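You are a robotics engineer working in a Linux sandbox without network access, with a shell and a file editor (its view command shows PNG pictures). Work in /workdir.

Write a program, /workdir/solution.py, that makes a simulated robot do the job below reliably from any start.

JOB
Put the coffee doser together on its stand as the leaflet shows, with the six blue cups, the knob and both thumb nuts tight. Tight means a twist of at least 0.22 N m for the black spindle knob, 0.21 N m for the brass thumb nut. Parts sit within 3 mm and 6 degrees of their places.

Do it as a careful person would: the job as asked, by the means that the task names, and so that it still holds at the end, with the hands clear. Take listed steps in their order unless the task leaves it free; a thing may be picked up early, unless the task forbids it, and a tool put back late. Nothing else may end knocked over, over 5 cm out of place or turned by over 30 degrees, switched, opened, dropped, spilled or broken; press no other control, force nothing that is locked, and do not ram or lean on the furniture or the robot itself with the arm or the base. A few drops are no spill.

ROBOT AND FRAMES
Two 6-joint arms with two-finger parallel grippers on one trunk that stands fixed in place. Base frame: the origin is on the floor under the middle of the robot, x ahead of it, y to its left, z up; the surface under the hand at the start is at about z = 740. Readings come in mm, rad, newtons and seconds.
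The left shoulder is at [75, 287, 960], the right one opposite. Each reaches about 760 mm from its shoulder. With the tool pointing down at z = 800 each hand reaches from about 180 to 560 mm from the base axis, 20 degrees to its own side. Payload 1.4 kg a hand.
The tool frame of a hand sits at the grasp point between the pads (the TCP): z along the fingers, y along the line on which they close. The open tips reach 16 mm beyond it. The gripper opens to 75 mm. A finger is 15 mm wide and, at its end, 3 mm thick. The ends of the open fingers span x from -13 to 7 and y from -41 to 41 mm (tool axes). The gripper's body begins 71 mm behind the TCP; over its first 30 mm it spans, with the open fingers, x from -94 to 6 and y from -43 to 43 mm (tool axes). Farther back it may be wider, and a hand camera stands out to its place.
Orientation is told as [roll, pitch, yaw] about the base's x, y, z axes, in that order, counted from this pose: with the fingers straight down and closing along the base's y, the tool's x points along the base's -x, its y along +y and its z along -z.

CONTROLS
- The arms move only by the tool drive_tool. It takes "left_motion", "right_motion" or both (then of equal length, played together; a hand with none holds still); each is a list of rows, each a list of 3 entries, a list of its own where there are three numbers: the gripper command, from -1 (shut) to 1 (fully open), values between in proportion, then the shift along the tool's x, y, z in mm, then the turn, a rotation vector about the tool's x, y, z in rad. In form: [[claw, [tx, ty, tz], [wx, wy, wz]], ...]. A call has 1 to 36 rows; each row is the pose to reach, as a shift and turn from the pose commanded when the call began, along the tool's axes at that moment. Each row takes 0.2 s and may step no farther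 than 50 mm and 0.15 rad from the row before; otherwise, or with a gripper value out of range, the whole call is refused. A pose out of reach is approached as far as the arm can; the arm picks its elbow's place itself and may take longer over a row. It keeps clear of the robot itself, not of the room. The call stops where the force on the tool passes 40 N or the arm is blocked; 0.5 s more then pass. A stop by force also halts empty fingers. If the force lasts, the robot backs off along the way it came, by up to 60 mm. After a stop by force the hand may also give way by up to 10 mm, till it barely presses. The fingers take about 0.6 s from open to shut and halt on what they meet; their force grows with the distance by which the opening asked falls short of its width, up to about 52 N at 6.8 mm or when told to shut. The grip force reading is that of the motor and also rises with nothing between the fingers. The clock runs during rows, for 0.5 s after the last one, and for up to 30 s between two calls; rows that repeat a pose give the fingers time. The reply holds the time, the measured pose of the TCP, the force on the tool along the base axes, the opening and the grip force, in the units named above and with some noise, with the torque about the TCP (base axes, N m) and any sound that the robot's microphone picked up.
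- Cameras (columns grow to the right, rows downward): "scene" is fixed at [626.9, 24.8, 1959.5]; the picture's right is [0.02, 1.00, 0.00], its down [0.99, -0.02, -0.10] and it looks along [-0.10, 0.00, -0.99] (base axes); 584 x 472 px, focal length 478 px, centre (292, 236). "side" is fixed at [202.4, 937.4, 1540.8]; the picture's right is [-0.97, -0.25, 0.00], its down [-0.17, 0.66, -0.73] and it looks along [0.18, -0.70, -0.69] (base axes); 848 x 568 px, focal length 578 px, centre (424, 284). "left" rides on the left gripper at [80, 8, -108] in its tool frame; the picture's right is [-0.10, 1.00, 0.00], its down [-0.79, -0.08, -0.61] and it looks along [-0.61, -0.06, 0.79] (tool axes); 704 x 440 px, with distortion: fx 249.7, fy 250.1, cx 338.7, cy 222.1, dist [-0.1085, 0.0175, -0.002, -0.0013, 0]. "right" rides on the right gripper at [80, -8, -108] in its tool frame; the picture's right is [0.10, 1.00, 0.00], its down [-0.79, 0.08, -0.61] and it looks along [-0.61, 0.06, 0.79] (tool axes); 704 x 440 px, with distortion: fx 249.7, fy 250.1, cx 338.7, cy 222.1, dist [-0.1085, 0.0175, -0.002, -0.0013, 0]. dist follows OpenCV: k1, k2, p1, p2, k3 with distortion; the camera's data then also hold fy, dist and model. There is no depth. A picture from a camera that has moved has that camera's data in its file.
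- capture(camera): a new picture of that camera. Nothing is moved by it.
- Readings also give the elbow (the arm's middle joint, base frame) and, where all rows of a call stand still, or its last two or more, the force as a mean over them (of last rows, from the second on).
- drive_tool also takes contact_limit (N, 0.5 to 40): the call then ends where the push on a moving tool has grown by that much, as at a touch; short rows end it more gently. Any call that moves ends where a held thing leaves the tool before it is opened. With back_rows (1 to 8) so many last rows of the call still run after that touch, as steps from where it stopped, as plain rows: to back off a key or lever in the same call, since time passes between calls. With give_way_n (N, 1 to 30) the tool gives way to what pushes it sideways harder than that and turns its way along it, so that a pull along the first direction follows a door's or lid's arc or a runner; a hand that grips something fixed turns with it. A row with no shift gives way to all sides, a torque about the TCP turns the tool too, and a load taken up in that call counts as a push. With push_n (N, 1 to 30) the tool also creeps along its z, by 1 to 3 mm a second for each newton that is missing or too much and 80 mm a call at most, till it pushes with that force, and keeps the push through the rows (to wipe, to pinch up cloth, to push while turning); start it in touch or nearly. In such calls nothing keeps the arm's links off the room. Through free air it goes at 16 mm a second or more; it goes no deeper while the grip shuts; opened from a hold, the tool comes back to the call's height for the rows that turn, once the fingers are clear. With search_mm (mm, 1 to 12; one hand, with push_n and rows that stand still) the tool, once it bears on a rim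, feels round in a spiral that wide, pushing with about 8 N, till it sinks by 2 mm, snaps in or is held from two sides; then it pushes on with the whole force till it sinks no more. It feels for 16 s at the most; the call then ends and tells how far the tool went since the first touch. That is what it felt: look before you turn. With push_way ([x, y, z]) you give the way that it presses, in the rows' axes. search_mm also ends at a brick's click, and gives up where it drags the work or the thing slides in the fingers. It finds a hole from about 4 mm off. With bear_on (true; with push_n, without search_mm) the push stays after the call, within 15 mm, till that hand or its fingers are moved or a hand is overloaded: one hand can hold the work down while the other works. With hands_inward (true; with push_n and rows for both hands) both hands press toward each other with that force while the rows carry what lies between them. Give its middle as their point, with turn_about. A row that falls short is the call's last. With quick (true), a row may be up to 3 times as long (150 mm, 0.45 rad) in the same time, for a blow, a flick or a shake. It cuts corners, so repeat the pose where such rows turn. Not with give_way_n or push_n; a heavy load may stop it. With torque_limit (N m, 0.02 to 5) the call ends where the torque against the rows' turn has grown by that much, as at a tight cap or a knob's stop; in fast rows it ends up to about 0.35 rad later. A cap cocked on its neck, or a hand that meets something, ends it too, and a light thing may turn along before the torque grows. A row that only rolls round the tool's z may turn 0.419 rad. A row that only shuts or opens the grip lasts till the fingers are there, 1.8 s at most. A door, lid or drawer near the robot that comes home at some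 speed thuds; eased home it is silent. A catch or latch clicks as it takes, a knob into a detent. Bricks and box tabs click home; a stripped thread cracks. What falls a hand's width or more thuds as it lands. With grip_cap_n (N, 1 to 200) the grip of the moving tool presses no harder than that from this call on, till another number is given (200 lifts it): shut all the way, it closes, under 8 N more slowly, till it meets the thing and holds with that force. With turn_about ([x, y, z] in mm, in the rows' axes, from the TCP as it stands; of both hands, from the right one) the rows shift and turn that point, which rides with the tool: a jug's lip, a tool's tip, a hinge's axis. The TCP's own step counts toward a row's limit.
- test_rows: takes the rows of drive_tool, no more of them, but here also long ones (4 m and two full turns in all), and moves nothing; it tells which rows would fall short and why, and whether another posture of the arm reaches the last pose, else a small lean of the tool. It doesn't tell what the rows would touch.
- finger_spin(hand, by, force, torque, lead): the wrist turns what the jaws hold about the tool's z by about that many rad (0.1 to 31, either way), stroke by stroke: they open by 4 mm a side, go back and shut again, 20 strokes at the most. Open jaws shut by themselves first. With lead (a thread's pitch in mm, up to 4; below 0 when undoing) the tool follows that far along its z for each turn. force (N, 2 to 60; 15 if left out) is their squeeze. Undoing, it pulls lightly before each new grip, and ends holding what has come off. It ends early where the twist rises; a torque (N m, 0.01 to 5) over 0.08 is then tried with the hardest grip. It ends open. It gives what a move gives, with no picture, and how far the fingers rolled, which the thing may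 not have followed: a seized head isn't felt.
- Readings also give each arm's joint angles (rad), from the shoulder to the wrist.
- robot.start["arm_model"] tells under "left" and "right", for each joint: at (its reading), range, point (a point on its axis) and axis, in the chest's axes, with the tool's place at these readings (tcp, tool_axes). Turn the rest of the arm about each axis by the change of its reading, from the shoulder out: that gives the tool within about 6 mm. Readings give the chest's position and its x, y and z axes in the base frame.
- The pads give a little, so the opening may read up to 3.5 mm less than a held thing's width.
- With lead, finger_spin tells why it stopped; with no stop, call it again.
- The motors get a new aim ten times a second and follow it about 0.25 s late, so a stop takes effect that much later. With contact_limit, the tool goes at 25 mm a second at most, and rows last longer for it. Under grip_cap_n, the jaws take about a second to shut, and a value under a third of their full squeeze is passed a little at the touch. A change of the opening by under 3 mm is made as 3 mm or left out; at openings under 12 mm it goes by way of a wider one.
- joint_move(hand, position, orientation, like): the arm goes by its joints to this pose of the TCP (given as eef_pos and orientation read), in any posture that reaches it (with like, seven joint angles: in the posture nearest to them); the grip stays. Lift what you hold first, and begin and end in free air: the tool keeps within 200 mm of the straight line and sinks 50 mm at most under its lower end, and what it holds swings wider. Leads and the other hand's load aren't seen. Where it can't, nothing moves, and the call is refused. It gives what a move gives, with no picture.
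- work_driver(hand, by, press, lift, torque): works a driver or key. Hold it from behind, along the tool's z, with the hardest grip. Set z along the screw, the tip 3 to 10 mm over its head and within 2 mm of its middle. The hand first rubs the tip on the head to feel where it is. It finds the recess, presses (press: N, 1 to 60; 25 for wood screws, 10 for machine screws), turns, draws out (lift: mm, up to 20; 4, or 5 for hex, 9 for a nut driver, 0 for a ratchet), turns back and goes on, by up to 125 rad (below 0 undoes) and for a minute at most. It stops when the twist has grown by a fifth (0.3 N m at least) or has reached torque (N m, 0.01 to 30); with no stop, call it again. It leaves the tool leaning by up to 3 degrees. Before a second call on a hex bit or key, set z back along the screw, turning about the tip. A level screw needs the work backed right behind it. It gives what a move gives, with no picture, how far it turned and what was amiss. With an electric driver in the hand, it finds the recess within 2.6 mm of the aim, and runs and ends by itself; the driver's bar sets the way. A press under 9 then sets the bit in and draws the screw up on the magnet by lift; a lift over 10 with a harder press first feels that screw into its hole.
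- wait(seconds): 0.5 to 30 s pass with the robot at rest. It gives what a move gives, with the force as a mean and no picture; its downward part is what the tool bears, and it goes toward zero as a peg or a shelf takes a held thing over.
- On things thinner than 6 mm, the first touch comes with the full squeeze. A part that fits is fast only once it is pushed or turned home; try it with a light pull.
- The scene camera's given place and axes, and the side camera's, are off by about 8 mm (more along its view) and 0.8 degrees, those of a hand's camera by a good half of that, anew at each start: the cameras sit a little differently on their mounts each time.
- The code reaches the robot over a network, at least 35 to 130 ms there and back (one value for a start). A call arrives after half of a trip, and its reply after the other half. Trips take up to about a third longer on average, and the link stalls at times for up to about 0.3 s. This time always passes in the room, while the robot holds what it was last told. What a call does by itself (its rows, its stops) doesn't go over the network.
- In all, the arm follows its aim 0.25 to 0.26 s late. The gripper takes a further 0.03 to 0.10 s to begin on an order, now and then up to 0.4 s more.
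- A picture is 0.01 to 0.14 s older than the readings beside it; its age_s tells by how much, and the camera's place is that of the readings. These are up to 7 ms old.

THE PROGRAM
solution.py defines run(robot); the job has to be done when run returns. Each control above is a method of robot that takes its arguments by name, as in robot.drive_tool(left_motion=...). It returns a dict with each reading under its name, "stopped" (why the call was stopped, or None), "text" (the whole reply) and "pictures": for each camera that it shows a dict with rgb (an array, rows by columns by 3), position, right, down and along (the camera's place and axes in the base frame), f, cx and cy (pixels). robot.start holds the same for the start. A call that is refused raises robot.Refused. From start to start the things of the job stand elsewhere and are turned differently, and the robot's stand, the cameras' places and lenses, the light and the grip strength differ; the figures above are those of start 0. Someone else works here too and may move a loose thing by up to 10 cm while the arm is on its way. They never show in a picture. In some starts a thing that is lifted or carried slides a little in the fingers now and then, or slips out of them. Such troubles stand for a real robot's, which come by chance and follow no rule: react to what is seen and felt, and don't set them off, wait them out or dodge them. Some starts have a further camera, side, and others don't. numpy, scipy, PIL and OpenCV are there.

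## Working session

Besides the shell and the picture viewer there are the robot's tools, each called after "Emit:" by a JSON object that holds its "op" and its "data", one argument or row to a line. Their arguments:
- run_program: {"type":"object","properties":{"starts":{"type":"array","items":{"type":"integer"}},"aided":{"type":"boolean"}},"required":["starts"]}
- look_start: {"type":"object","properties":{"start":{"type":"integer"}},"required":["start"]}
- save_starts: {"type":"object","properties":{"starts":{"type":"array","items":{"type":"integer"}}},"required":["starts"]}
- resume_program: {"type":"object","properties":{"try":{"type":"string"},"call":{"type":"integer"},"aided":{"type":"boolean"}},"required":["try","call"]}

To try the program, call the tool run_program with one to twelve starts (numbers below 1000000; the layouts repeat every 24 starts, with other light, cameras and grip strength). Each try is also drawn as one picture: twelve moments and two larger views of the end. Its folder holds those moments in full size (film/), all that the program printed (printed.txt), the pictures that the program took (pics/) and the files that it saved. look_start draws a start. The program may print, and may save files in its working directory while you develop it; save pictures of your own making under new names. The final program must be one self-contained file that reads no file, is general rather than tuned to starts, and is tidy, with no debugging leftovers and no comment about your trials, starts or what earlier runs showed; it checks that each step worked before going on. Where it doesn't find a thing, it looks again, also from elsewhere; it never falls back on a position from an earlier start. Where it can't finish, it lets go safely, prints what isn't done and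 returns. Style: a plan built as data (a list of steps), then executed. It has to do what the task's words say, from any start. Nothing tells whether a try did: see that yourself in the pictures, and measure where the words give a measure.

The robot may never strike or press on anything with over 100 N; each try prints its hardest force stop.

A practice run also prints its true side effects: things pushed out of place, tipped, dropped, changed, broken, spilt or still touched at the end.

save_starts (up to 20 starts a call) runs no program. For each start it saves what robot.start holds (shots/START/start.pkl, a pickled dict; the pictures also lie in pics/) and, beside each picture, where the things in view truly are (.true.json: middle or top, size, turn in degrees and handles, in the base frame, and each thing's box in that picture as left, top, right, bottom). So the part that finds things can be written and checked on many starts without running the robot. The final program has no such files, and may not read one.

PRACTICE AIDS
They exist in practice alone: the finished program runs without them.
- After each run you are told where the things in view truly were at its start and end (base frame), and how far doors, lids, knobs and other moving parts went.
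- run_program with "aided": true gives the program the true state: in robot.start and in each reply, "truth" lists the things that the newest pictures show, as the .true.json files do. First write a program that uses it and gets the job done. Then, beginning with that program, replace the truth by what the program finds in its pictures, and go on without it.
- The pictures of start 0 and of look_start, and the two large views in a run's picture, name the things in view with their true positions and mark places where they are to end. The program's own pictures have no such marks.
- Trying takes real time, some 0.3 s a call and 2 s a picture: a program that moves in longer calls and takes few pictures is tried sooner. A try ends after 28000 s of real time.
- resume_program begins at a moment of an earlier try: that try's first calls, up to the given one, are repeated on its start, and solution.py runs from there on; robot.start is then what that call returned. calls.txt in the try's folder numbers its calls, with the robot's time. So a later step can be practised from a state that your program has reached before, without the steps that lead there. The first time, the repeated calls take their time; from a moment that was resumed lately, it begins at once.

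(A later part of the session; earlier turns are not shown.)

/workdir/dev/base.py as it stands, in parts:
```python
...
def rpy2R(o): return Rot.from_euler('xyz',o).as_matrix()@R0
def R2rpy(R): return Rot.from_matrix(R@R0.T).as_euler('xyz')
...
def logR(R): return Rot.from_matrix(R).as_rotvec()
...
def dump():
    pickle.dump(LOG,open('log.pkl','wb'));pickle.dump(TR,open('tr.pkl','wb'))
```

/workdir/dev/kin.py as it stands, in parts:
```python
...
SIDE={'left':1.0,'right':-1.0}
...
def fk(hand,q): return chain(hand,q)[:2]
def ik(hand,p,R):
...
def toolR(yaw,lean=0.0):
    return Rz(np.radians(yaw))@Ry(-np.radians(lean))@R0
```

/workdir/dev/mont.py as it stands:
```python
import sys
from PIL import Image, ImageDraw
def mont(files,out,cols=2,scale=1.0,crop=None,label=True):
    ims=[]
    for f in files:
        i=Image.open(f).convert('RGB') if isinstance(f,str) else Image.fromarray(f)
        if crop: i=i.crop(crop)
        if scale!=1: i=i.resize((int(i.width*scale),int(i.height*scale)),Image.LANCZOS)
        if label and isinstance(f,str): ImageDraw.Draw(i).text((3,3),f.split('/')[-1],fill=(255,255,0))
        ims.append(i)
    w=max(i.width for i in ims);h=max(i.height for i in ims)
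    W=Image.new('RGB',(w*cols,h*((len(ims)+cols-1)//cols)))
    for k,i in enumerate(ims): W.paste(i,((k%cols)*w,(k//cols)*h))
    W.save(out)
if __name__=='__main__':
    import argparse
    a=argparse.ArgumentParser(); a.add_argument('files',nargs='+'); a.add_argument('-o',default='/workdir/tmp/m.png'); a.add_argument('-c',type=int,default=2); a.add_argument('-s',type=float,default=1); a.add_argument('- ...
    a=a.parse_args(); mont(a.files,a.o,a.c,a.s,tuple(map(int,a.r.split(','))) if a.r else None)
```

View /workdir/start0/pics/000_scene.png

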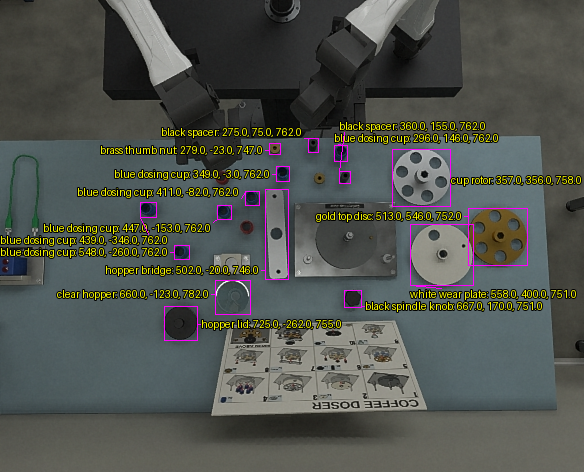

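View /workdir/start0/pics/000_side.png

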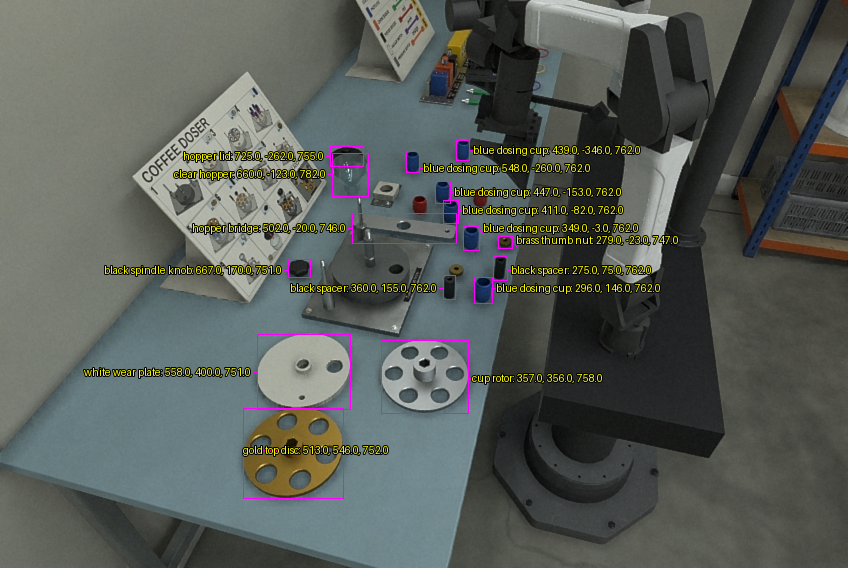

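View /workdir/tmp/scenes0.png

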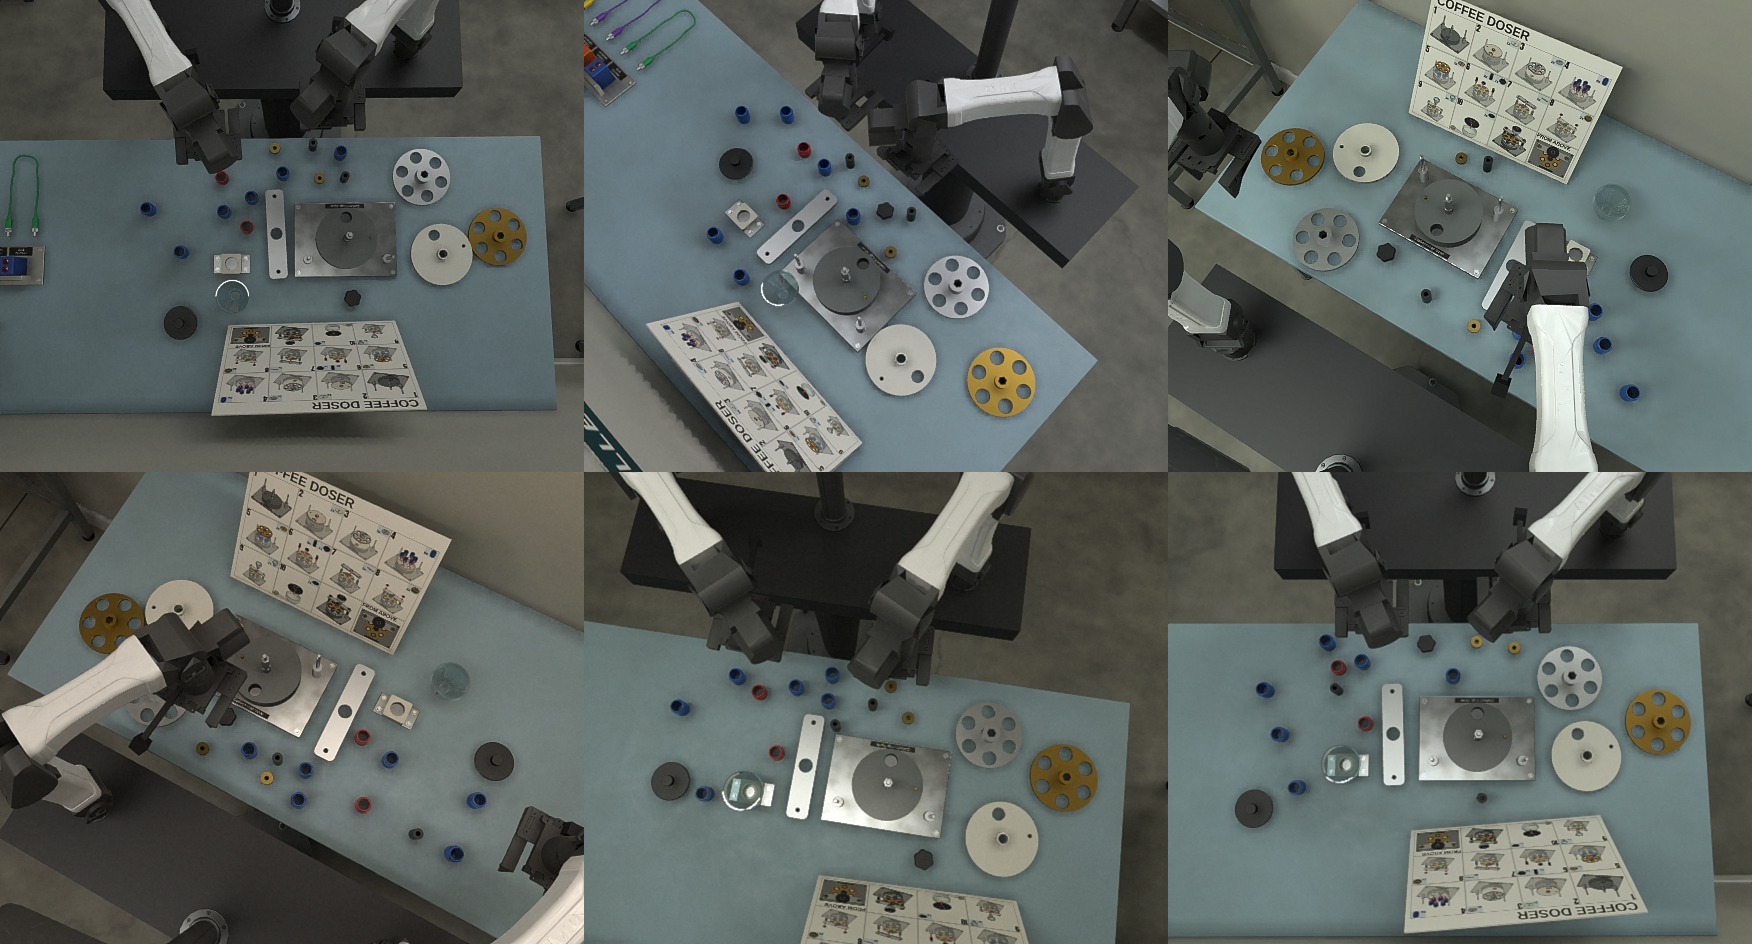

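```bash
cd /workdir; cat tmp/g3.py; echo ------; cat tmp/c1.py; echo -----; cat solution.py | sed -n '70,200p'; ls shots/0 shots/0/pics; python3 -c "
import json;d=json.load(open('shots/0/pics/000_scene.true.json'));print(json.dumps(d)[:1500])"; ls runs/004_start0/pics | head -50
```

```text
import sys;sys.path.insert(0,'dev')
from ba import *
from kin import *
from mont import mont
np.set_printoptions(precision=2,suppress=True,linewidth=170)
def rpy2R(o): return Rot.from_euler('xyz',o).as_matrix()@R0
M0=pickle.load(open('tmp/M0.pkl','rb'))
for h in SIDE: M0[h][:3,3]=[80,8*SIDE[h],-108]
G=[]
for s in range(24):
    d=pickle.load(open(f'shots/{s}/start.pkl','rb'))
    for h in SIDE:
        v=View(d['pictures'][h]); M=inv(frame(d[h+'_eef_pos'],rpy2R(d[h+'_orientation'])))@v.given
        G.append(dict(h=h,views=[(v,d[h+'_finger_gap'])],given=M,M=M0[h].copy(),s=s))
L=pickle.load(open('runs/005_start0/log.pkl','rb'))
G[0]['views']+=[(View(L[i]['pic']),L[i]['state']['left_finger_gap']) for i in range(4)]
par=np.array([6,2,16, 7,6,-15, 6,23,-52, 6,23,-61, 6,0,16, -6,0,15, -48,0,-37.])
def pts(par,gap):
    V=par.reshape(-1,3);P=[];T=[]
    for s in(1,-1):
        W=V*[1,s,1]+[0,s*gap/2,0]
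        for a,b,n in[(0,1,12),(1,2,20),(2,3,3),(4,0,2),(4,5,4),(5,6,22)]:
            if gap<40 and a>=4 and b!=0: continue
            u=(np.arange(n)[:,None]+.8)/(n+.6);P.append(W[a]+u*(W[b]-W[a]));T.append(np.tile(unit(W[b]-W[a]),(n,1)))
    return np.vstack(P),np.vstack(T)
def ev(v,M,par,gap):
    P,T=pts(par,gap);uv=v.project(apply(inv(M),P));t=unit(v.project(apply(inv(M),P+.1*T))-uv);return P,uv,np.c_[-t[:,1],t[:,0]]
for g in G:
    v,gap=g['views'][0];P,uv,n=ev(v,g['M'],par,gap)
    dark=cv2.GaussianBlur(v.img.mean(2),(0,0),1.0);best=(-9e9,)
    ins=np.sign(((ev(v,g['M'],par,gap)[1]*0+np.where(P[:,1:2]>0,v.project(apply(inv(g['M']),np.array([-5,45.,-30]))),v.project(apply(inv(g['M']),np.array([-5,-45.,-30]))))-uv)*n).sum(1))[:,None]*n
    r=np.arange(-9,9.1,1.5);D=np.array(np.meshgrid(r,r,r)).reshape(3,-1).T
    U=v.project(apply(inv(g['M']),P[None]-D[:,None]))
    sc=np.clip(v.sample(dark,U-2*ins)-v.sample(dark,U+2*ins),-.3,.5).mean(1)
    g['M'][:3,3]+=D[sc.argmax()]
for sig in (3,3,2,2,2,1.5,1.5,1,1,1,1):
    N=len(par)+6*len(G);Hs=np.zeros((N,N));b=np.zeros(N);tot=[]
    for k,g in enumerate(G):
        for v,gap in g['views']:
            P,uv,n=ev(v,g['M'],par,gap);r,w=match(v,uv,n,np.ceil(2.5*sig),sig)
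            J=[((ev(v,g['M'],par+e,gap)[1]-uv)*n).sum(1)/1e-4 for e in np.eye(len(par))*1e-4]+[((ev(v,twist(g['M'],e),par,gap)[1]-uv)*n).sum(1)/1e-4 for e in np.eye(6)*1e-4]
            J=np.array(J);c=list(range(len(par)))+list(range(len(par)+6*k,len(par)+6*k+6));Hs[np.ix_(c,c)]+=(J*w)@J.T;b[c]+=(J*w)@r;tot.append(np.c_[r,w])
        c=np.arange(6)+len(par)+6*k;pw=np.r_[[1/9.]*3,[1/.005**2]*3]*0.5
        Hs[c,c]+=pw;b[c]+=pw*np.r_[M0[g['h']][:3,3]-g['M'][:3,3],logm(M0[g['h']][:3,:3]@g['M'][:3,:3].T)]
    reg=np.r_[np.full(len(par),3.),np.zeros(6*len(G))];reg[[13,16,19]]=1e9
    x=np.linalg.solve(Hs+np.diag(reg),b);par=par+x[:len(par)]
    for k,g in enumerate(G): g['M']=twist(g['M'],x[len(par)+6*k:][:6])
    tot=np.vstack(tot)
print('rms %.3f w %.3f'%(np.sqrt((tot[:,0]**2*tot[:,1]).sum()/tot[:,1].sum()),tot[:,1].mean()));print(par.reshape(-1,3))
A=np.array([np.r_[g['M'][:3,3]-M0[g['h']][:3,3],logm(g['M'][:3,:3]@M0[g['h']][:3,:3].T)*1e3,g['given'][:3,3]-M0[g['h']][:3,3]] for g in G]);print(A[:10]);print(A.std(0),A[::2].mean(0),A[1::2].mean(0))
mont([draw(v,ev(v,g['M'],par,gap)[1],2,(140,160,540,360)) for g in G[:4] for v,gap in g['views'][-2:]][:4],'tmp/m.png')
------
import sys;sys.path.insert(0,'dev')
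from ba import *
from kin import *
from scipy.optimize import least_squares
np.set_printoptions(precision=2,suppress=True,linewidth=170)
L=pickle.load(open('runs/004_start0/log.pkl','rb'))
poses,objs,dim=pickle.load(open('tmp/ba2.pkl','rb'))
def rpy2R(o): return Rot.from_euler('xyz',o).as_matrix()@R0
for hand in SIDE:
    D=[]
    for i,T in poses:
        l=L[i]
        if l['cam']!=hand or i in(31,30,9): continue
        st=l['state'];Tt=frame(st[hand+'_eef_pos'],rpy2R(st[hand+'_orientation']))
        G=View(l['pic']).given
        D.append((i,ik(hand,Tt[:3,3],Tt[:3,:3]),T,inv(Tt)@G))
    M=D[0][3]; print(hand,np.round(M,4).tolist(), np.std([d[3][:3,3] for d in D],0))
    def tau(q):
        p,R,P,A=chain(hand,q)
        coms=[(P[1]+P[2])/2,(P[2]+P[3])/2,(P[3]+P[4])/2,P[4]+R[:,2]*50+R[:,0]*10];ms=[1.5,1.0,0.7,0.9];first=[1,2,3,5]
        t=np.zeros(6)
        for c,m,f in zip(coms,ms,first):
            for j in range(f+1): t[j]+=A[j]@np.cross(c-P[j],[0,0,-9.81*m])/1000
        return t
    def pred(x,q,mode):
        dq=x[:6].copy()
        if mode>0: dq+=x[12:18]*tau(q)
        if mode>1: dq+=x[18:24]*(q-np.array([0,.7,1.2,1,1.57,0]))
        p,R=fk(hand,q+dq); T=frame(p,R)@M@frame(x[6:9],expm(x[9:12]))
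        if mode>2: T=frame(x[24:27],expm(x[27:30]))@frame([-60,-300*SIDE[hand],-960])@T;T=frame([60,300*SIDE[hand],960])@T
        return T
    for mode in(0,1,2,3):
        def res(x,pr=True):
            o=[]
            for i,q,T,_ in D:
                P=pred(x,q,mode); o.append(np.r_[P[:3,3]-T[:3,3],logm(P[:3,:3]@T[:3,:3].T)*200])
            o=np.array(o)
            return np.r_[o.ravel(),0.5*x/np.r_[[.04]*6,[3]*3,[.006]*3,[.01]*6,[.01]*6,[2]*3,[.005]*3]] if pr else o
        x=least_squares(res,np.zeros(30)).x
        o=res(x,False)
        print(mode,'rms',np.sqrt((o**2).mean(0)),'off',x[:6]*1e3,'mount',x[6:9],x[9:12]*1e3,'sag',x[12:18]*1e3,'gain',x[18:24]*1e3,x[24:27],x[27:]*1e3)
-----
        return r
def dump():
    pickle.dump(LOG,open('log.pkl','wb'));pickle.dump(TR,open('tr.pkl','wb'))
def run(robot):
    L=Arm(robot,'left',robot.start); R=Arm(robot,'right',robot.start)
    def v(A,p,yaw,lean,shot=True):
        if A.go(p,toolR(yaw,lean),hold=2) and shot: A.shot()
    v(L,[250,450,1000],0,10,False)
    v(R,[350,-200,900],0,20)
    v(R,[420,-320,860],-10,30)
    v(R,[470,-346,830],-10,45)
    v(R,[440,-346,815],0,48)
    v(R,[560,-300,850],0,45)
    v(R,[640,-280,800],10,45)
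    v(R,[680,-270,800],0,48)
    v(R,[640,-230,830],25,48)
    v(R,[620,-190,810],45,40)
    v(R,[560,-230,870],30,30,False)
    v(R,[630,-140,870],10,45)
    v(R,[560,-150,920],10,30)
    v(R,[330,-80,900],40,10)
    v(R,[290,-50,790],60,40)
    v(R,[330,-80,900],40,10,False)
    v(R,[250,-350,950],0,10,False)
    v(L,[520,300,930],0,25,False)
    v(L,[620,260,900],-30,40)
    v(L,[610,240,885],-45,45)
    v(L,[500,300,950],0,25,False)
    v(L,[380,130,1000],0,10,False)
    v(R,[330,-120,1000],40,30,False)
    v(R,[370,-20,1090],85,55)
    v(L,[380,130,1000],-70,10,False); R.shot()
    dump()
shots/0:
pics
start.pkl

shots/0/pics:
000_left.json
000_left.png
000_left.true.json
000_right.json
000_right.png
000_right.true.json
000_scene.json
000_scene.png
000_scene.true.json
000_side.json
000_side.png
000_side.true.json
{"time_s": 0.0, "things": [{"name": "white wear plate", "centre": [558.0, 400.0, 751.0], "size": [156.0, 156.0, 22.0], "yaw": -70.0, "tilt": 0, "foot_top_z": [740.0, 762.0], "box": [410, 224, 473, 285]}, {"name": "cup rotor", "centre": [357.0, 356.0, 758.0], "size": [148.0, 148.0, 36.0], "yaw": -76.0, "tilt": 0, "foot_top_z": [740.0, 776.0], "box": [392, 149, 450, 206]}, {"name": "blue dosing cup", "centre": [296.0, 146.0, 762.0], "size": [33.0, 33.0, 44.0], "yaw": -45.0, "tilt": 0, "foot_top_z": [740.0, 784.0], "box": [334, 145, 347, 161]}, {"name": "blue dosing cup", "centre": [548.0, -260.0, 762.0], "size": [33.0, 33.0, 44.0], "yaw": 94.0, "tilt": 0, "foot_top_z": [740.0, 784.0], "box": [174, 245, 189, 259]}, {"name": "blue dosing cup", "centre": [447.0, -153.0, 762.0], "size": [33.0, 33.0, 44.0], "yaw": 161.0, "tilt": 0, "foot_top_z": [740.0, 784.0], "box": [217, 205, 231, 219]}, {"name": "blue dosing cup", "centre": [349.0, -3.0, 762.0], "size": [33.0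, 33.0, 44.0], "yaw": -54.0, "tilt": 0, "foot_top_z": [740.0, 784.0], "box": [276, 166, 289, 181]}, {"name": "blue dosing cup", "centre": [411.0, -82.0, 762.0], "size": [33.0, 33.0, 44.0], "yaw": 4.0, "tilt": 0, "foot_top_z": [740.0, 784.0], "box": [245, 191, 259, 205]}, {"name": "blue dosing cup", "centre": [439.0, -346.0, 762.0], "size": [33.0, 33.0, 44.0], "yaw": 157.0, "tilt": 0, "foot_top_z": [740.0, 784.0], "box": [140, 202, 156, 217]}, {"name": "gold top disc", "centre": [513.0, 546.0, 752.0], "size": [148.0, 148.0, 2
000_left.json
000_left.png
000_right.json
000_right.png
000_scene.json
000_scene.png
000_side.json
000_side.png
003_left.json
003_left.png
006_left.json
006_left.png
008_left.json
008_left.png
010_left.json
010_left.png
013_left.json
013_left.png
015_left.json
015_left.png
017_left.json
017_left.png
020_left.json
020_left.png
022_left.json
022_left.png
024_left.json
024_left.png
027_left.json
027_left.png
029_left.json
029_left.png
032_left.json
032_left.png
034_left.json
034_left.png
037_left.json
037_left.png
039_left.json
039_left.png
041_left.json
041_left.png
044_left.json
044_left.png
046_left.json
046_left.png
048_left.json
048_left.png
051_left.json
051_left.png
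```

```bash
cd /workdir; python3 dev/mont.py runs/004_start0/pics/0{03,10,17,24,32,39}_left.png -o tmp/m.png -c 3; ls runs/003_start0/pics runs/007_start0/pics | tr '\n' ' '; python3 - <<'E'
import json,glob
for s in range(24):
    seen={}
    for f in glob.glob(f'shots/{s}/pics/*.true.json'):
        for t in json.load(open(f))['things']:
            seen[(t['name'],tuple(t['centre']))]=t
    out={}
    for (n,c),t in seen.items(): out.setdefault(n.split()[-1],[]).append('%d,%d'%c[:2]+('h' if t['foot_top_z'][0]>742 else ''))
    print(s,' '.join(k+':'+';'.join(v) for k,v in sorted(out.items())))
E
```

```text
runs/003_start0/pics: 000_left.json 000_left.png 000_right.json 000_right.png 000_scene.json 000_scene.png 000_side.json 000_side.png 005_left.json 005_left.png 008_left.json 008_left.png 010_left.json 010_left.png 012_left.json 012_left.png 015_left.json 015_left.png 017_left.json 017_left.png 019_left.json 019_left.png 022_left.json 022_left.png 023_scene.json 023_scene.png  runs/007_start0/pics: 000_left.json 000_left.png 000_right.json 000_right.png 000_scene.json 000_scene.png 000_side.json 000_side.png 003_right.json 003_right.png 006_right.json 006_right.png 008_right.json 008_right.png 010_right.json 010_right.png 013_right.json 013_right.png 015_right.json 015_right.png 017_right.json 017_right.png 020_right.json 020_right.png 022_right.json 022_right.png 026_right.json 026_right.png 028_right.json 028_right.png 030_right.json 030_right.png 033_right.json 033_right.png 039_left.json 039_left.png 042_left.json 042_left.png 048_right.json 048_right.png 051_right.json 051_right.png 0 bridge:502,-20 cup:296,146;548,-260;447,-153;349,-3;411,-82;439,-346 disc:513,546 hopper:660,-123 knob:667,170 lid:725,-262 nut:279,-23 plate:558,400 rotor:357,356 spacer:360,155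;275,75
1 bridge:503,-78 cup:397,2;323,-308;657,-194;401,-388;681,-74;357,-137 disc:436,502 hopper:640,24 knob:332,44 lid:498,-305 nut:312,-48 plate:556,313 rotor:347,288 spacer:302,-106;297,95
2 bridge:486,-77 cup:310,-180;484,-210;365,-158;366,-409;425,-320;479,-274 disc:466,502 hopper:703,-199 knob:372,180 lid:624,-345 nut:328,-67 plate:560,357 rotor:334,317 spacer:331,52;671,89
3 bridge:472,-36 cup:419,-168;316,-20;425,-363;305,-365;253,-36;297,105 disc:411,529 hopper:615,-204 knob:340,186 lid:523,-367 nut:256,198 plate:508,406 rotor:316,348 spacer:309,43;305,-280
4 bridge:503,22 cup:597,-180;331,-164;295,46;336,-28;355,48;421,-275 disc:441,587 hopper:578,-85h knob:660,305 lid:582,-264 nut:297,180 plate:592,466 rotor:372,413 spacer:407,73;348,147
5 bridge:508,-184 cup:411,-472;346,-254;511,-434;379,-49;301,-335;628,-392 disc:481,416 hopper:578,-285h knob:302,-110 lid:674,-489 nut:296,6 plate:558,250 rotor:380,218 spacer:651,14;409,-311
6 bridge:453,-178 cup:248,-284;368,-328;387,-388;287,-174;345,-250;474,-382 disc:476,405 hopper:670,-280 knob:260,-67 lid:637,-423 nut:254,30 plate:508,250 rotor:323,220 spacer:312,-40;597,-89
7 bridge:441,-29 cup:260,142;347,-252;315,-95;390,-190;230,-39;284,-247 disc:418,558 hopper:635,-226 knob:254,47 lid:500,-296 nut:335,122 plate:554,439 rotor:323,370 spacer:243,-96;387,-90
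8 bridge:453,-128 cup:432,-265;673,-310;614,-43;287,-53;487,-266;241,-311 disc:432,440 hopper:580,-226 knob:290,-192 lid:360,-456 nut:227,104 plate:508,300 rotor:329,261 spacer:250,31;389,-316
9 bridge:531,-81 cup:288,37;493,-286;336,-122;609,2;622,-216;372,-247 disc:504,506 hopper:528,-185h knob:253,-41 lid:361,-405 nut:634,191 plate:508,350 rotor:274,209 spacer:332,-24;295,-311
10 bridge:529,-179 cup:465,-458;366,-211;387,-25;296,-418;374,-422;292,-84 disc:515,399 hopper:458,-334 knob:392,65 lid:672,-411 nut:324,81 plate:578,256 rotor:373,220 spacer:331,-28;380,-87
11 bridge:519,-130 cup:411,-276;349,-344;479,-324;373,-427;288,-308;264,-84 disc:435,443 hopper:580,-244 knob:322,-194 lid:632,-412 nut:305,117 plate:508,300 rotor:325,259 spacer:348,-3;327,-106
12 bridge:543,-167 cup:342,-43;353,-281;442,-410;520,-458;491,-329;705,-189 disc:473,447 hopper:628,-285h knob:418,-77 lid:678,-437 nut:419,0 plate:608,250 rotor:396,248 spacer:338,133;339,32
13 bridge:537,-172 cup:398,-244;477,-351;611,-464;447,-30;464,-287;362,-384 disc:423,388 hopper:628,-285h knob:393,-102 lid:744,-431 nut:363,24 plate:669,275 rotor:400,181 spacer:420,74;370,-23
14 bridge:483,-38 cup:659,-61;379,36;276,-248;302,-28;418,-186;762,-161 disc:479,596 hopper:425,-283 knob:330,237 lid:640,-304 nut:374,152 plate:573,405 rotor:358,402 spacer:346,-222;645,142
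15 bridge:459,-185 cup:433,-374;314,-358;346,44;463,-504;394,-303;272,-467 disc:401,401 hopper:583,-282 knob:621,51 lid:605,-418 nut:258,-68 plate:521,285 rotor:317,213 spacer:272,-411;259,-155
16 bridge:409,-185 cup:314,61;292,-373;683,-266;382,-475;487,-527;219,-431 disc:415,411 hopper:466,-372 knob:230,-56 lid:621,-437 nut:250,88 plate:508,250 rotor:312,224 spacer:259,-285;390,-309
17 bridge:453,-128 cup:279,33;426,-360;644,-128;385,-279;318,-422;578,-431 disc:404,463 hopper:629,-327 knob:297,-42 lid:426,-450 nut:243,111 plate:508,300 rotor:301,238 spacer:354,-212;306,-110
18 bridge:588,-125 cup:420,-406;487,-319;372,-21;570,-407;349,-286;412,-118 disc:529,462 hopper:628,-235h knob:702,78 lid:784,-313 nut:310,-21 plate:631,321 rotor:427,256 spacer:403,128;441,74
19 bridge:402,-72 cup:387,-208;249,-127;225,71;226,-283;559,-100;496,-298 disc:346,494 hopper:528,18 knob:220,155 lid:318,-404 nut:200,-96 plate:463,387 rotor:281,308 spacer:277,57;334,-219
20 bridge:502,-74 cup:297,-219;480,-272;697,-69;304,-15;644,-181;624,-342 disc:480,517 hopper:664,74 knob:331,-127 lid:453,-353 nut:305,57 plate:558,350 rotor:366,314 spacer:358,41;369,147
21 bridge:443,-33 cup:529,-352;373,-351;320,-244;243,-81;253,-310;243,-223 disc:405,592 hopper:620,-209 knob:289,91 lid:412,-204 nut:323,230 plate:508,400 rotor:299,416 spacer:243,-26;340,142
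22 bridge:562,-24 cup:440,62;503,-290;427,-275;765,-142;500,-203;342,-46 disc:503,562 hopper:628,-135h knob:380,86 lid:672,-258 nut:367,167 plate:608,400 rotor:423,370 spacer:408,-105;325,-131
23 bridge:480,-73 cup:386,7;294,-309;537,-147;552,-271;318,1;473,-218 disc:527,508 hopper:673,-32 knob:318,113 lid:695,-219 nut:292,493 plate:558,350 rotor:346,298 spacer:303,-169;388,-257
```

View /workdir/tmp/m.png

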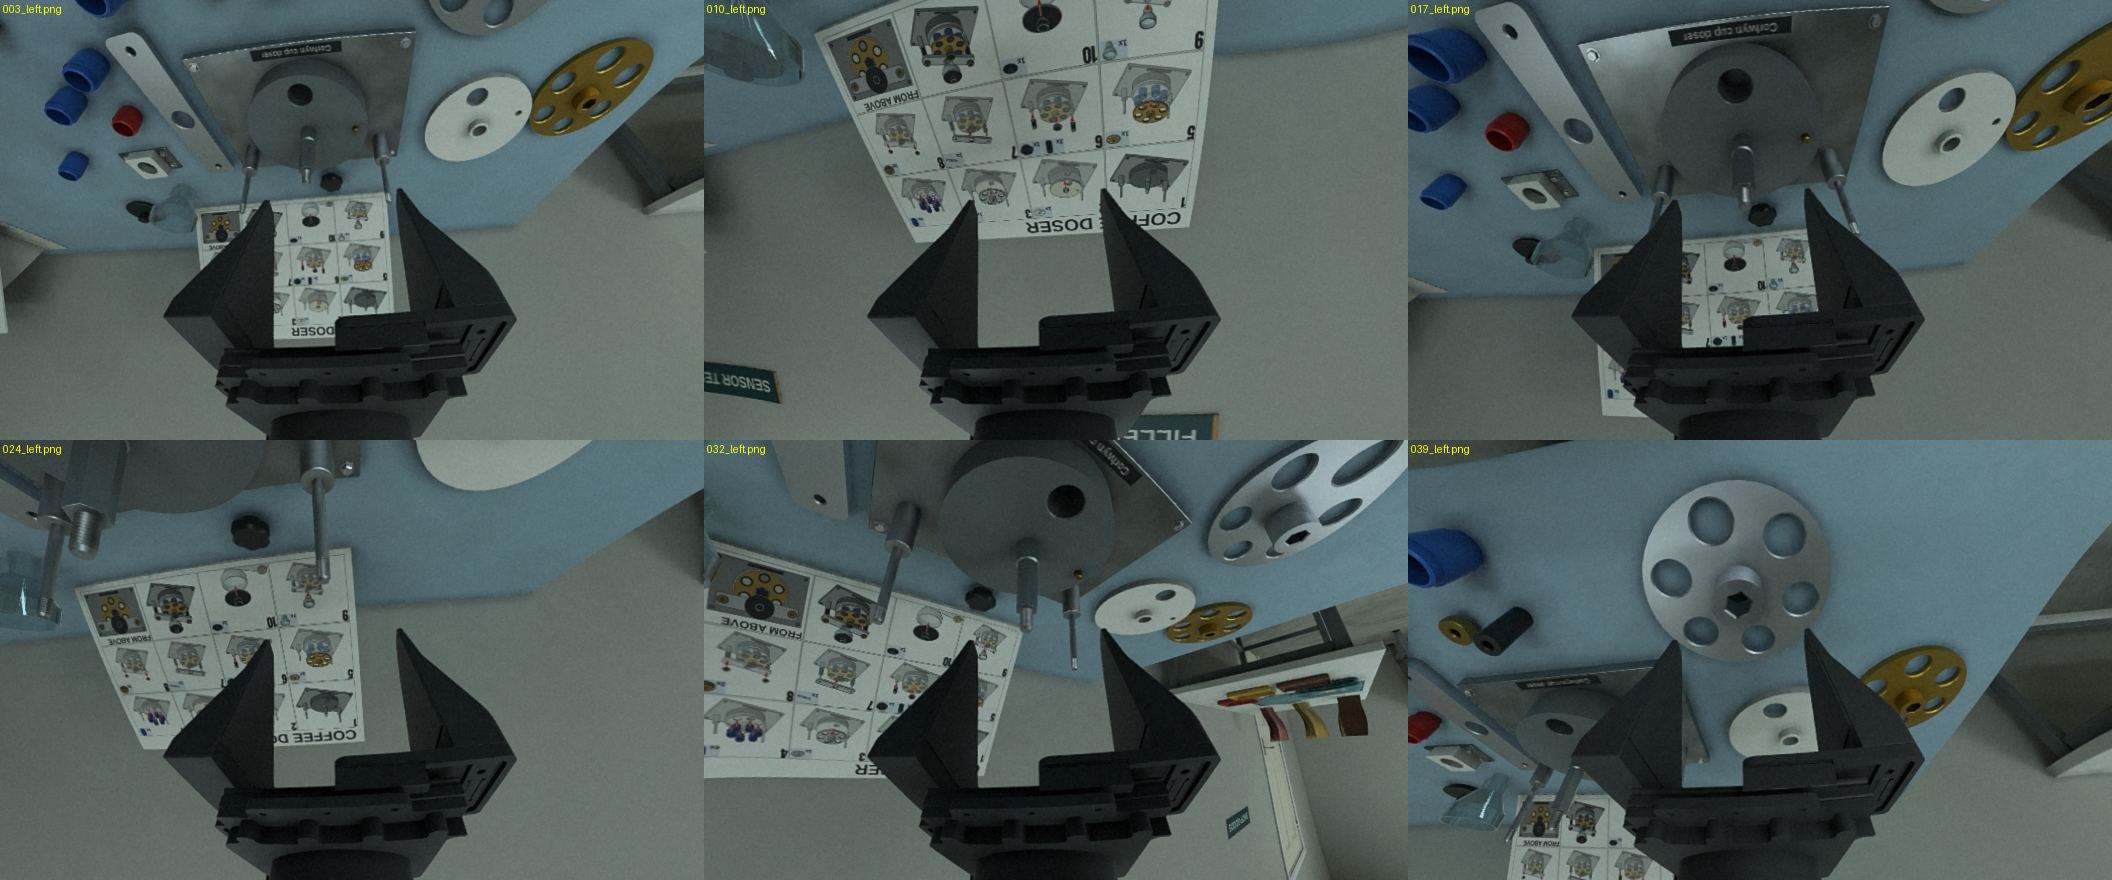

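```bash
cd /workdir; cat > tmp/e1.py <<'E'
class J:
    def __init__(s,robot,hand):
        s.robot,s.hand=robot,hand; s.log=[]
    def sync(s,p,R):
        r=s.robot.joint_move(hand=s.hand,position=list(p),orientation=R2rpy(R).tolist())
        s.cp,s.cR=np.array(p,float),R; s.qc=ik(s.hand,p,R); s.rec(r,[s.qc],'sync'); return r
    def rec(s,r,Q,tag):
        h=s.hand; s.last=r
        s.q=ik(h,np.array(r[h+'_eef_pos']),rpy2R(r[h+'_orientation']))
        s.log.append(dict(tag=tag,Q=np.array(Q),q=s.q,qr=np.delete(r[h+'_joint angles'],2),F=np.r_[r[h+'_ft_force'],r[h+'_moment']],t=r['t'],stopped=r['stopped'],text=r['text'],p=np.array(r[h+'_eef_pos'])))
    def path(s,Q,tag,**kw):
        rows=[]
        for q in Q:
            p,R=fk(s.hand,q); rows.append([1.0,(s.cR.T@(p-s.cp)).tolist(),logR(s.cR.T@R).tolist()])
        r=s.robot.drive_tool(**{s.hand+'_motion':rows},**kw)
        s.cp,s.cR,s.qc=p,R,np.array(Q[-1]); s.rec(r,Q,tag); return r
    def to(s,q,tag,step=0.04,hold=2,**kw):
        n=int(np.ceil(np.abs(q-s.qc).max()/step)); 
        return s.path([s.qc+(q-s.qc)*k/n for k in range(1,n+1)]+[q]*hold,tag,**kw)
def run(robot):
    rs=np.random.RandomState(1)
    out={}
    for hand in SIDE:
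        A=J(robot,hand); sg=SIDE[hand]
        print(A.sync([400,300*sg,950],toolR(0,20))['text'])
        for p,yaw,lean in [([520,200*sg,920],-12*sg,30),([400,330*sg,880],0,10),([640,330*sg,900],0,45),([300,200*sg,900],-20*sg,0)]:
            q0=ik(hand,p,toolR(yaw,lean)); A.to(q0,'far')
            for k in range(8):
                d=rs.choice([-1,1],6)
                q=q0+rs.randn(6)*0.004
                b=d*0.055
                A.to(q-b,'back',0.03,0)
                if k%2: A.path([q-b*0.6,q-b*0.3,q-b*0.15,q-b*0.05,q,q,q],'slow')
                else: A.path([q-b*0.5,q,q,q],'fast')
                if k>=6:
                    for m in range(5): A.path([A.qc+d*0.002]*3,'creep')
        A.to(ik(hand,[300,400*sg,950],toolR(0,0)),'far')
        out[hand]=A.log
    pickle.dump(out,open('j.pkl','wb'))
E
cat dev/kin.py dev/base.py tmp/e1.py > solution.py
```

```text
(no output)
```

Emit:
{"op": "run_program", "data": {
  "starts": [0]
}}

```text
start 0: the program ran to its end; ended at 326 s after 220 calls; force stops 0; side effects: none; picture: runs/008_start0/film.png
truly, at the start (base frame, mm): white wear plate middle [558.0, 400.0, 751.0], turned -70.0 degrees; cup rotor middle [357.0, 356.0, 758.0], turned -76.0 degrees; blue dosing cup middle [296.0, 146.0, 762.0], turned -45.0 degrees; blue dosing cup middle [548.0, -260.0, 762.0], turned 94.0 degrees; blue dosing cup middle [447.0, -153.0, 762.0], turned 161.0 degrees; blue dosing cup middle [349.0, -3.0, 762.0], turned -54.0 degrees; blue dosing cup middle [411.0, -82.0, 762.0], turned 4.0 degrees; blue dosing cup middle [439.0, -346.0, 762.0], turned 157.0 degrees; gold top disc middle [513.0, 546.0, 752.0], turned -85.0 degrees; black spacer middle [360.0, 155.0, 762.0], turned 34.0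 degrees; black spacer middle [275.0, 75.0, 762.0], turned -4.0 degrees; hopper bridge middle [502.0, -20.0, 746.0], turned 3.0 degrees; clear hopper middle [660.0, -123.0, 782.0], turned -93.0 degrees; hopper lid middle [725.0, -262.0, 755.0], turned -141.0 degrees; black spindle knob middle [667.0, 170.0, 751.0], turned -48.0 degrees; brass thumb nut middle [279.0, -23.0, 747.0], turned 128.0 degrees
truly, at the end (base frame, mm): white wear plate middle [558.0, 400.0, 751.0], turned -70.0 degrees; cup rotor middle [357.0, 356.0, 758.0], turned -76.0 degrees; blue dosing cup middle [296.0, 146.0, 762.0], turned -45.0 degrees; blue dosing cup middle [548.0, -260.0, 762.0], turned 94.0 degrees; blue dosing cup middle [447.0, -153.0, 762.0], turned 161.0 degrees; blue dosing cup middle [349.0, -3.0, 762.0], turned -54.0 degrees; blue dosing cup middle [411.0, -82.0, 762.0], turned 4.0 degrees; blue dosing cup middle [439.0, -346.0, 762.0], turned 157.0 degrees; gold top disc middle [513.0, 546.0, 752.0], turned -85.0 degrees; black spacer middle [360.0, 155.0, 762.0], turned 34.0 degrees; black spacer middle [275.0, 75.0, 762.0], turned -4.0 degrees; hopper bridge middle [502.0, -20.0, 746.0], turned 3.0 degrees; clear hopper middle [660.0, -123.0, 782.0], turned -93.0 degrees; hopper lid middle [725.0, -262.0, 755.0], turned -141.0 degrees; black spindle knob middle [667.0, 170.0, 751.0], turned -48.0 degrees; brass thumb nut middle [279.0, -23.0, 747.0], turned 128.0 degrees
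t: 1.3
left_eef_pos: [401.2, 299.5, 948.4]
left_orientation: [0.003, -0.339, 0.005]
left_ft_force: [4.3, 0.6, 1.5]
left_moment: [-0.04, 0.04, 0.03]
left_finger_gap: 74.9
left_grasp_force: 0.1
left_joint angles: [0.003, 0.126, 0.0, 1.815, 0.864, 1.576, 0.007]
left_elbow: [112.9, 299.9, 1222.2]
right_eef_pos: [301.5, -139.5, 1014.9]
right_orientation: [0.01, 0.0, 0.006]
right_ft_force: [-1.0, 0.0, 0.2]
right_moment: [-0.01, -0.03, 0.02]
right_finger_gap: 74.9
right_grasp_force: 0.1
right_joint angles: [0.508, 0.218, 0.0, 1.445, 1.475, 1.562, 0.503]
right_elbow: [128.0, -262.0, 1218.0]
chest position: [-0.1, 0.1, 960.1]
chest axes: [[1.0, 0.0001, 0.0], [-0.0001, 1.0, 0.0], [0.0, 0.0, 1.0]]
t: 164.2
left_eef_pos: [299.3, 399.4, 947.5]
left_orientation: [0.002, 0.009, 0.0]
left_ft_force: [-1.1, -0.9, -1.2]
left_moment: [0.02, -0.03, -0.05]
left_finger_gap: 74.9
left_grasp_force: 0.1
left_joint angles: [-0.335, 0.122, 0.0, 1.826, 1.201, 1.576, -0.335]
left_elbow: [109.9, 317.2, 1222.1]
right_eef_pos: [402.0, -298.4, 948.7]
right_orientation: [0.007, -0.344, -0.003]
right_ft_force: [-0.7, -0.6, 0.2]
right_moment: [0.07, 0.0, -0.04]
right_finger_gap: 74.9
right_grasp_force: 0.0
right_joint angles: [0.002, 0.122, 0.0, 1.817, 0.859, 1.567, 0.005]
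right_elbow: [112.1, -300.1, 1221.8]
chest position: [-0.1, 0.1, 960.1]
chest axes: [[1.0, 0.0, 0.0], [0.0, 1.0, 0.0], [0.0, 0.0, 1.0]]
```

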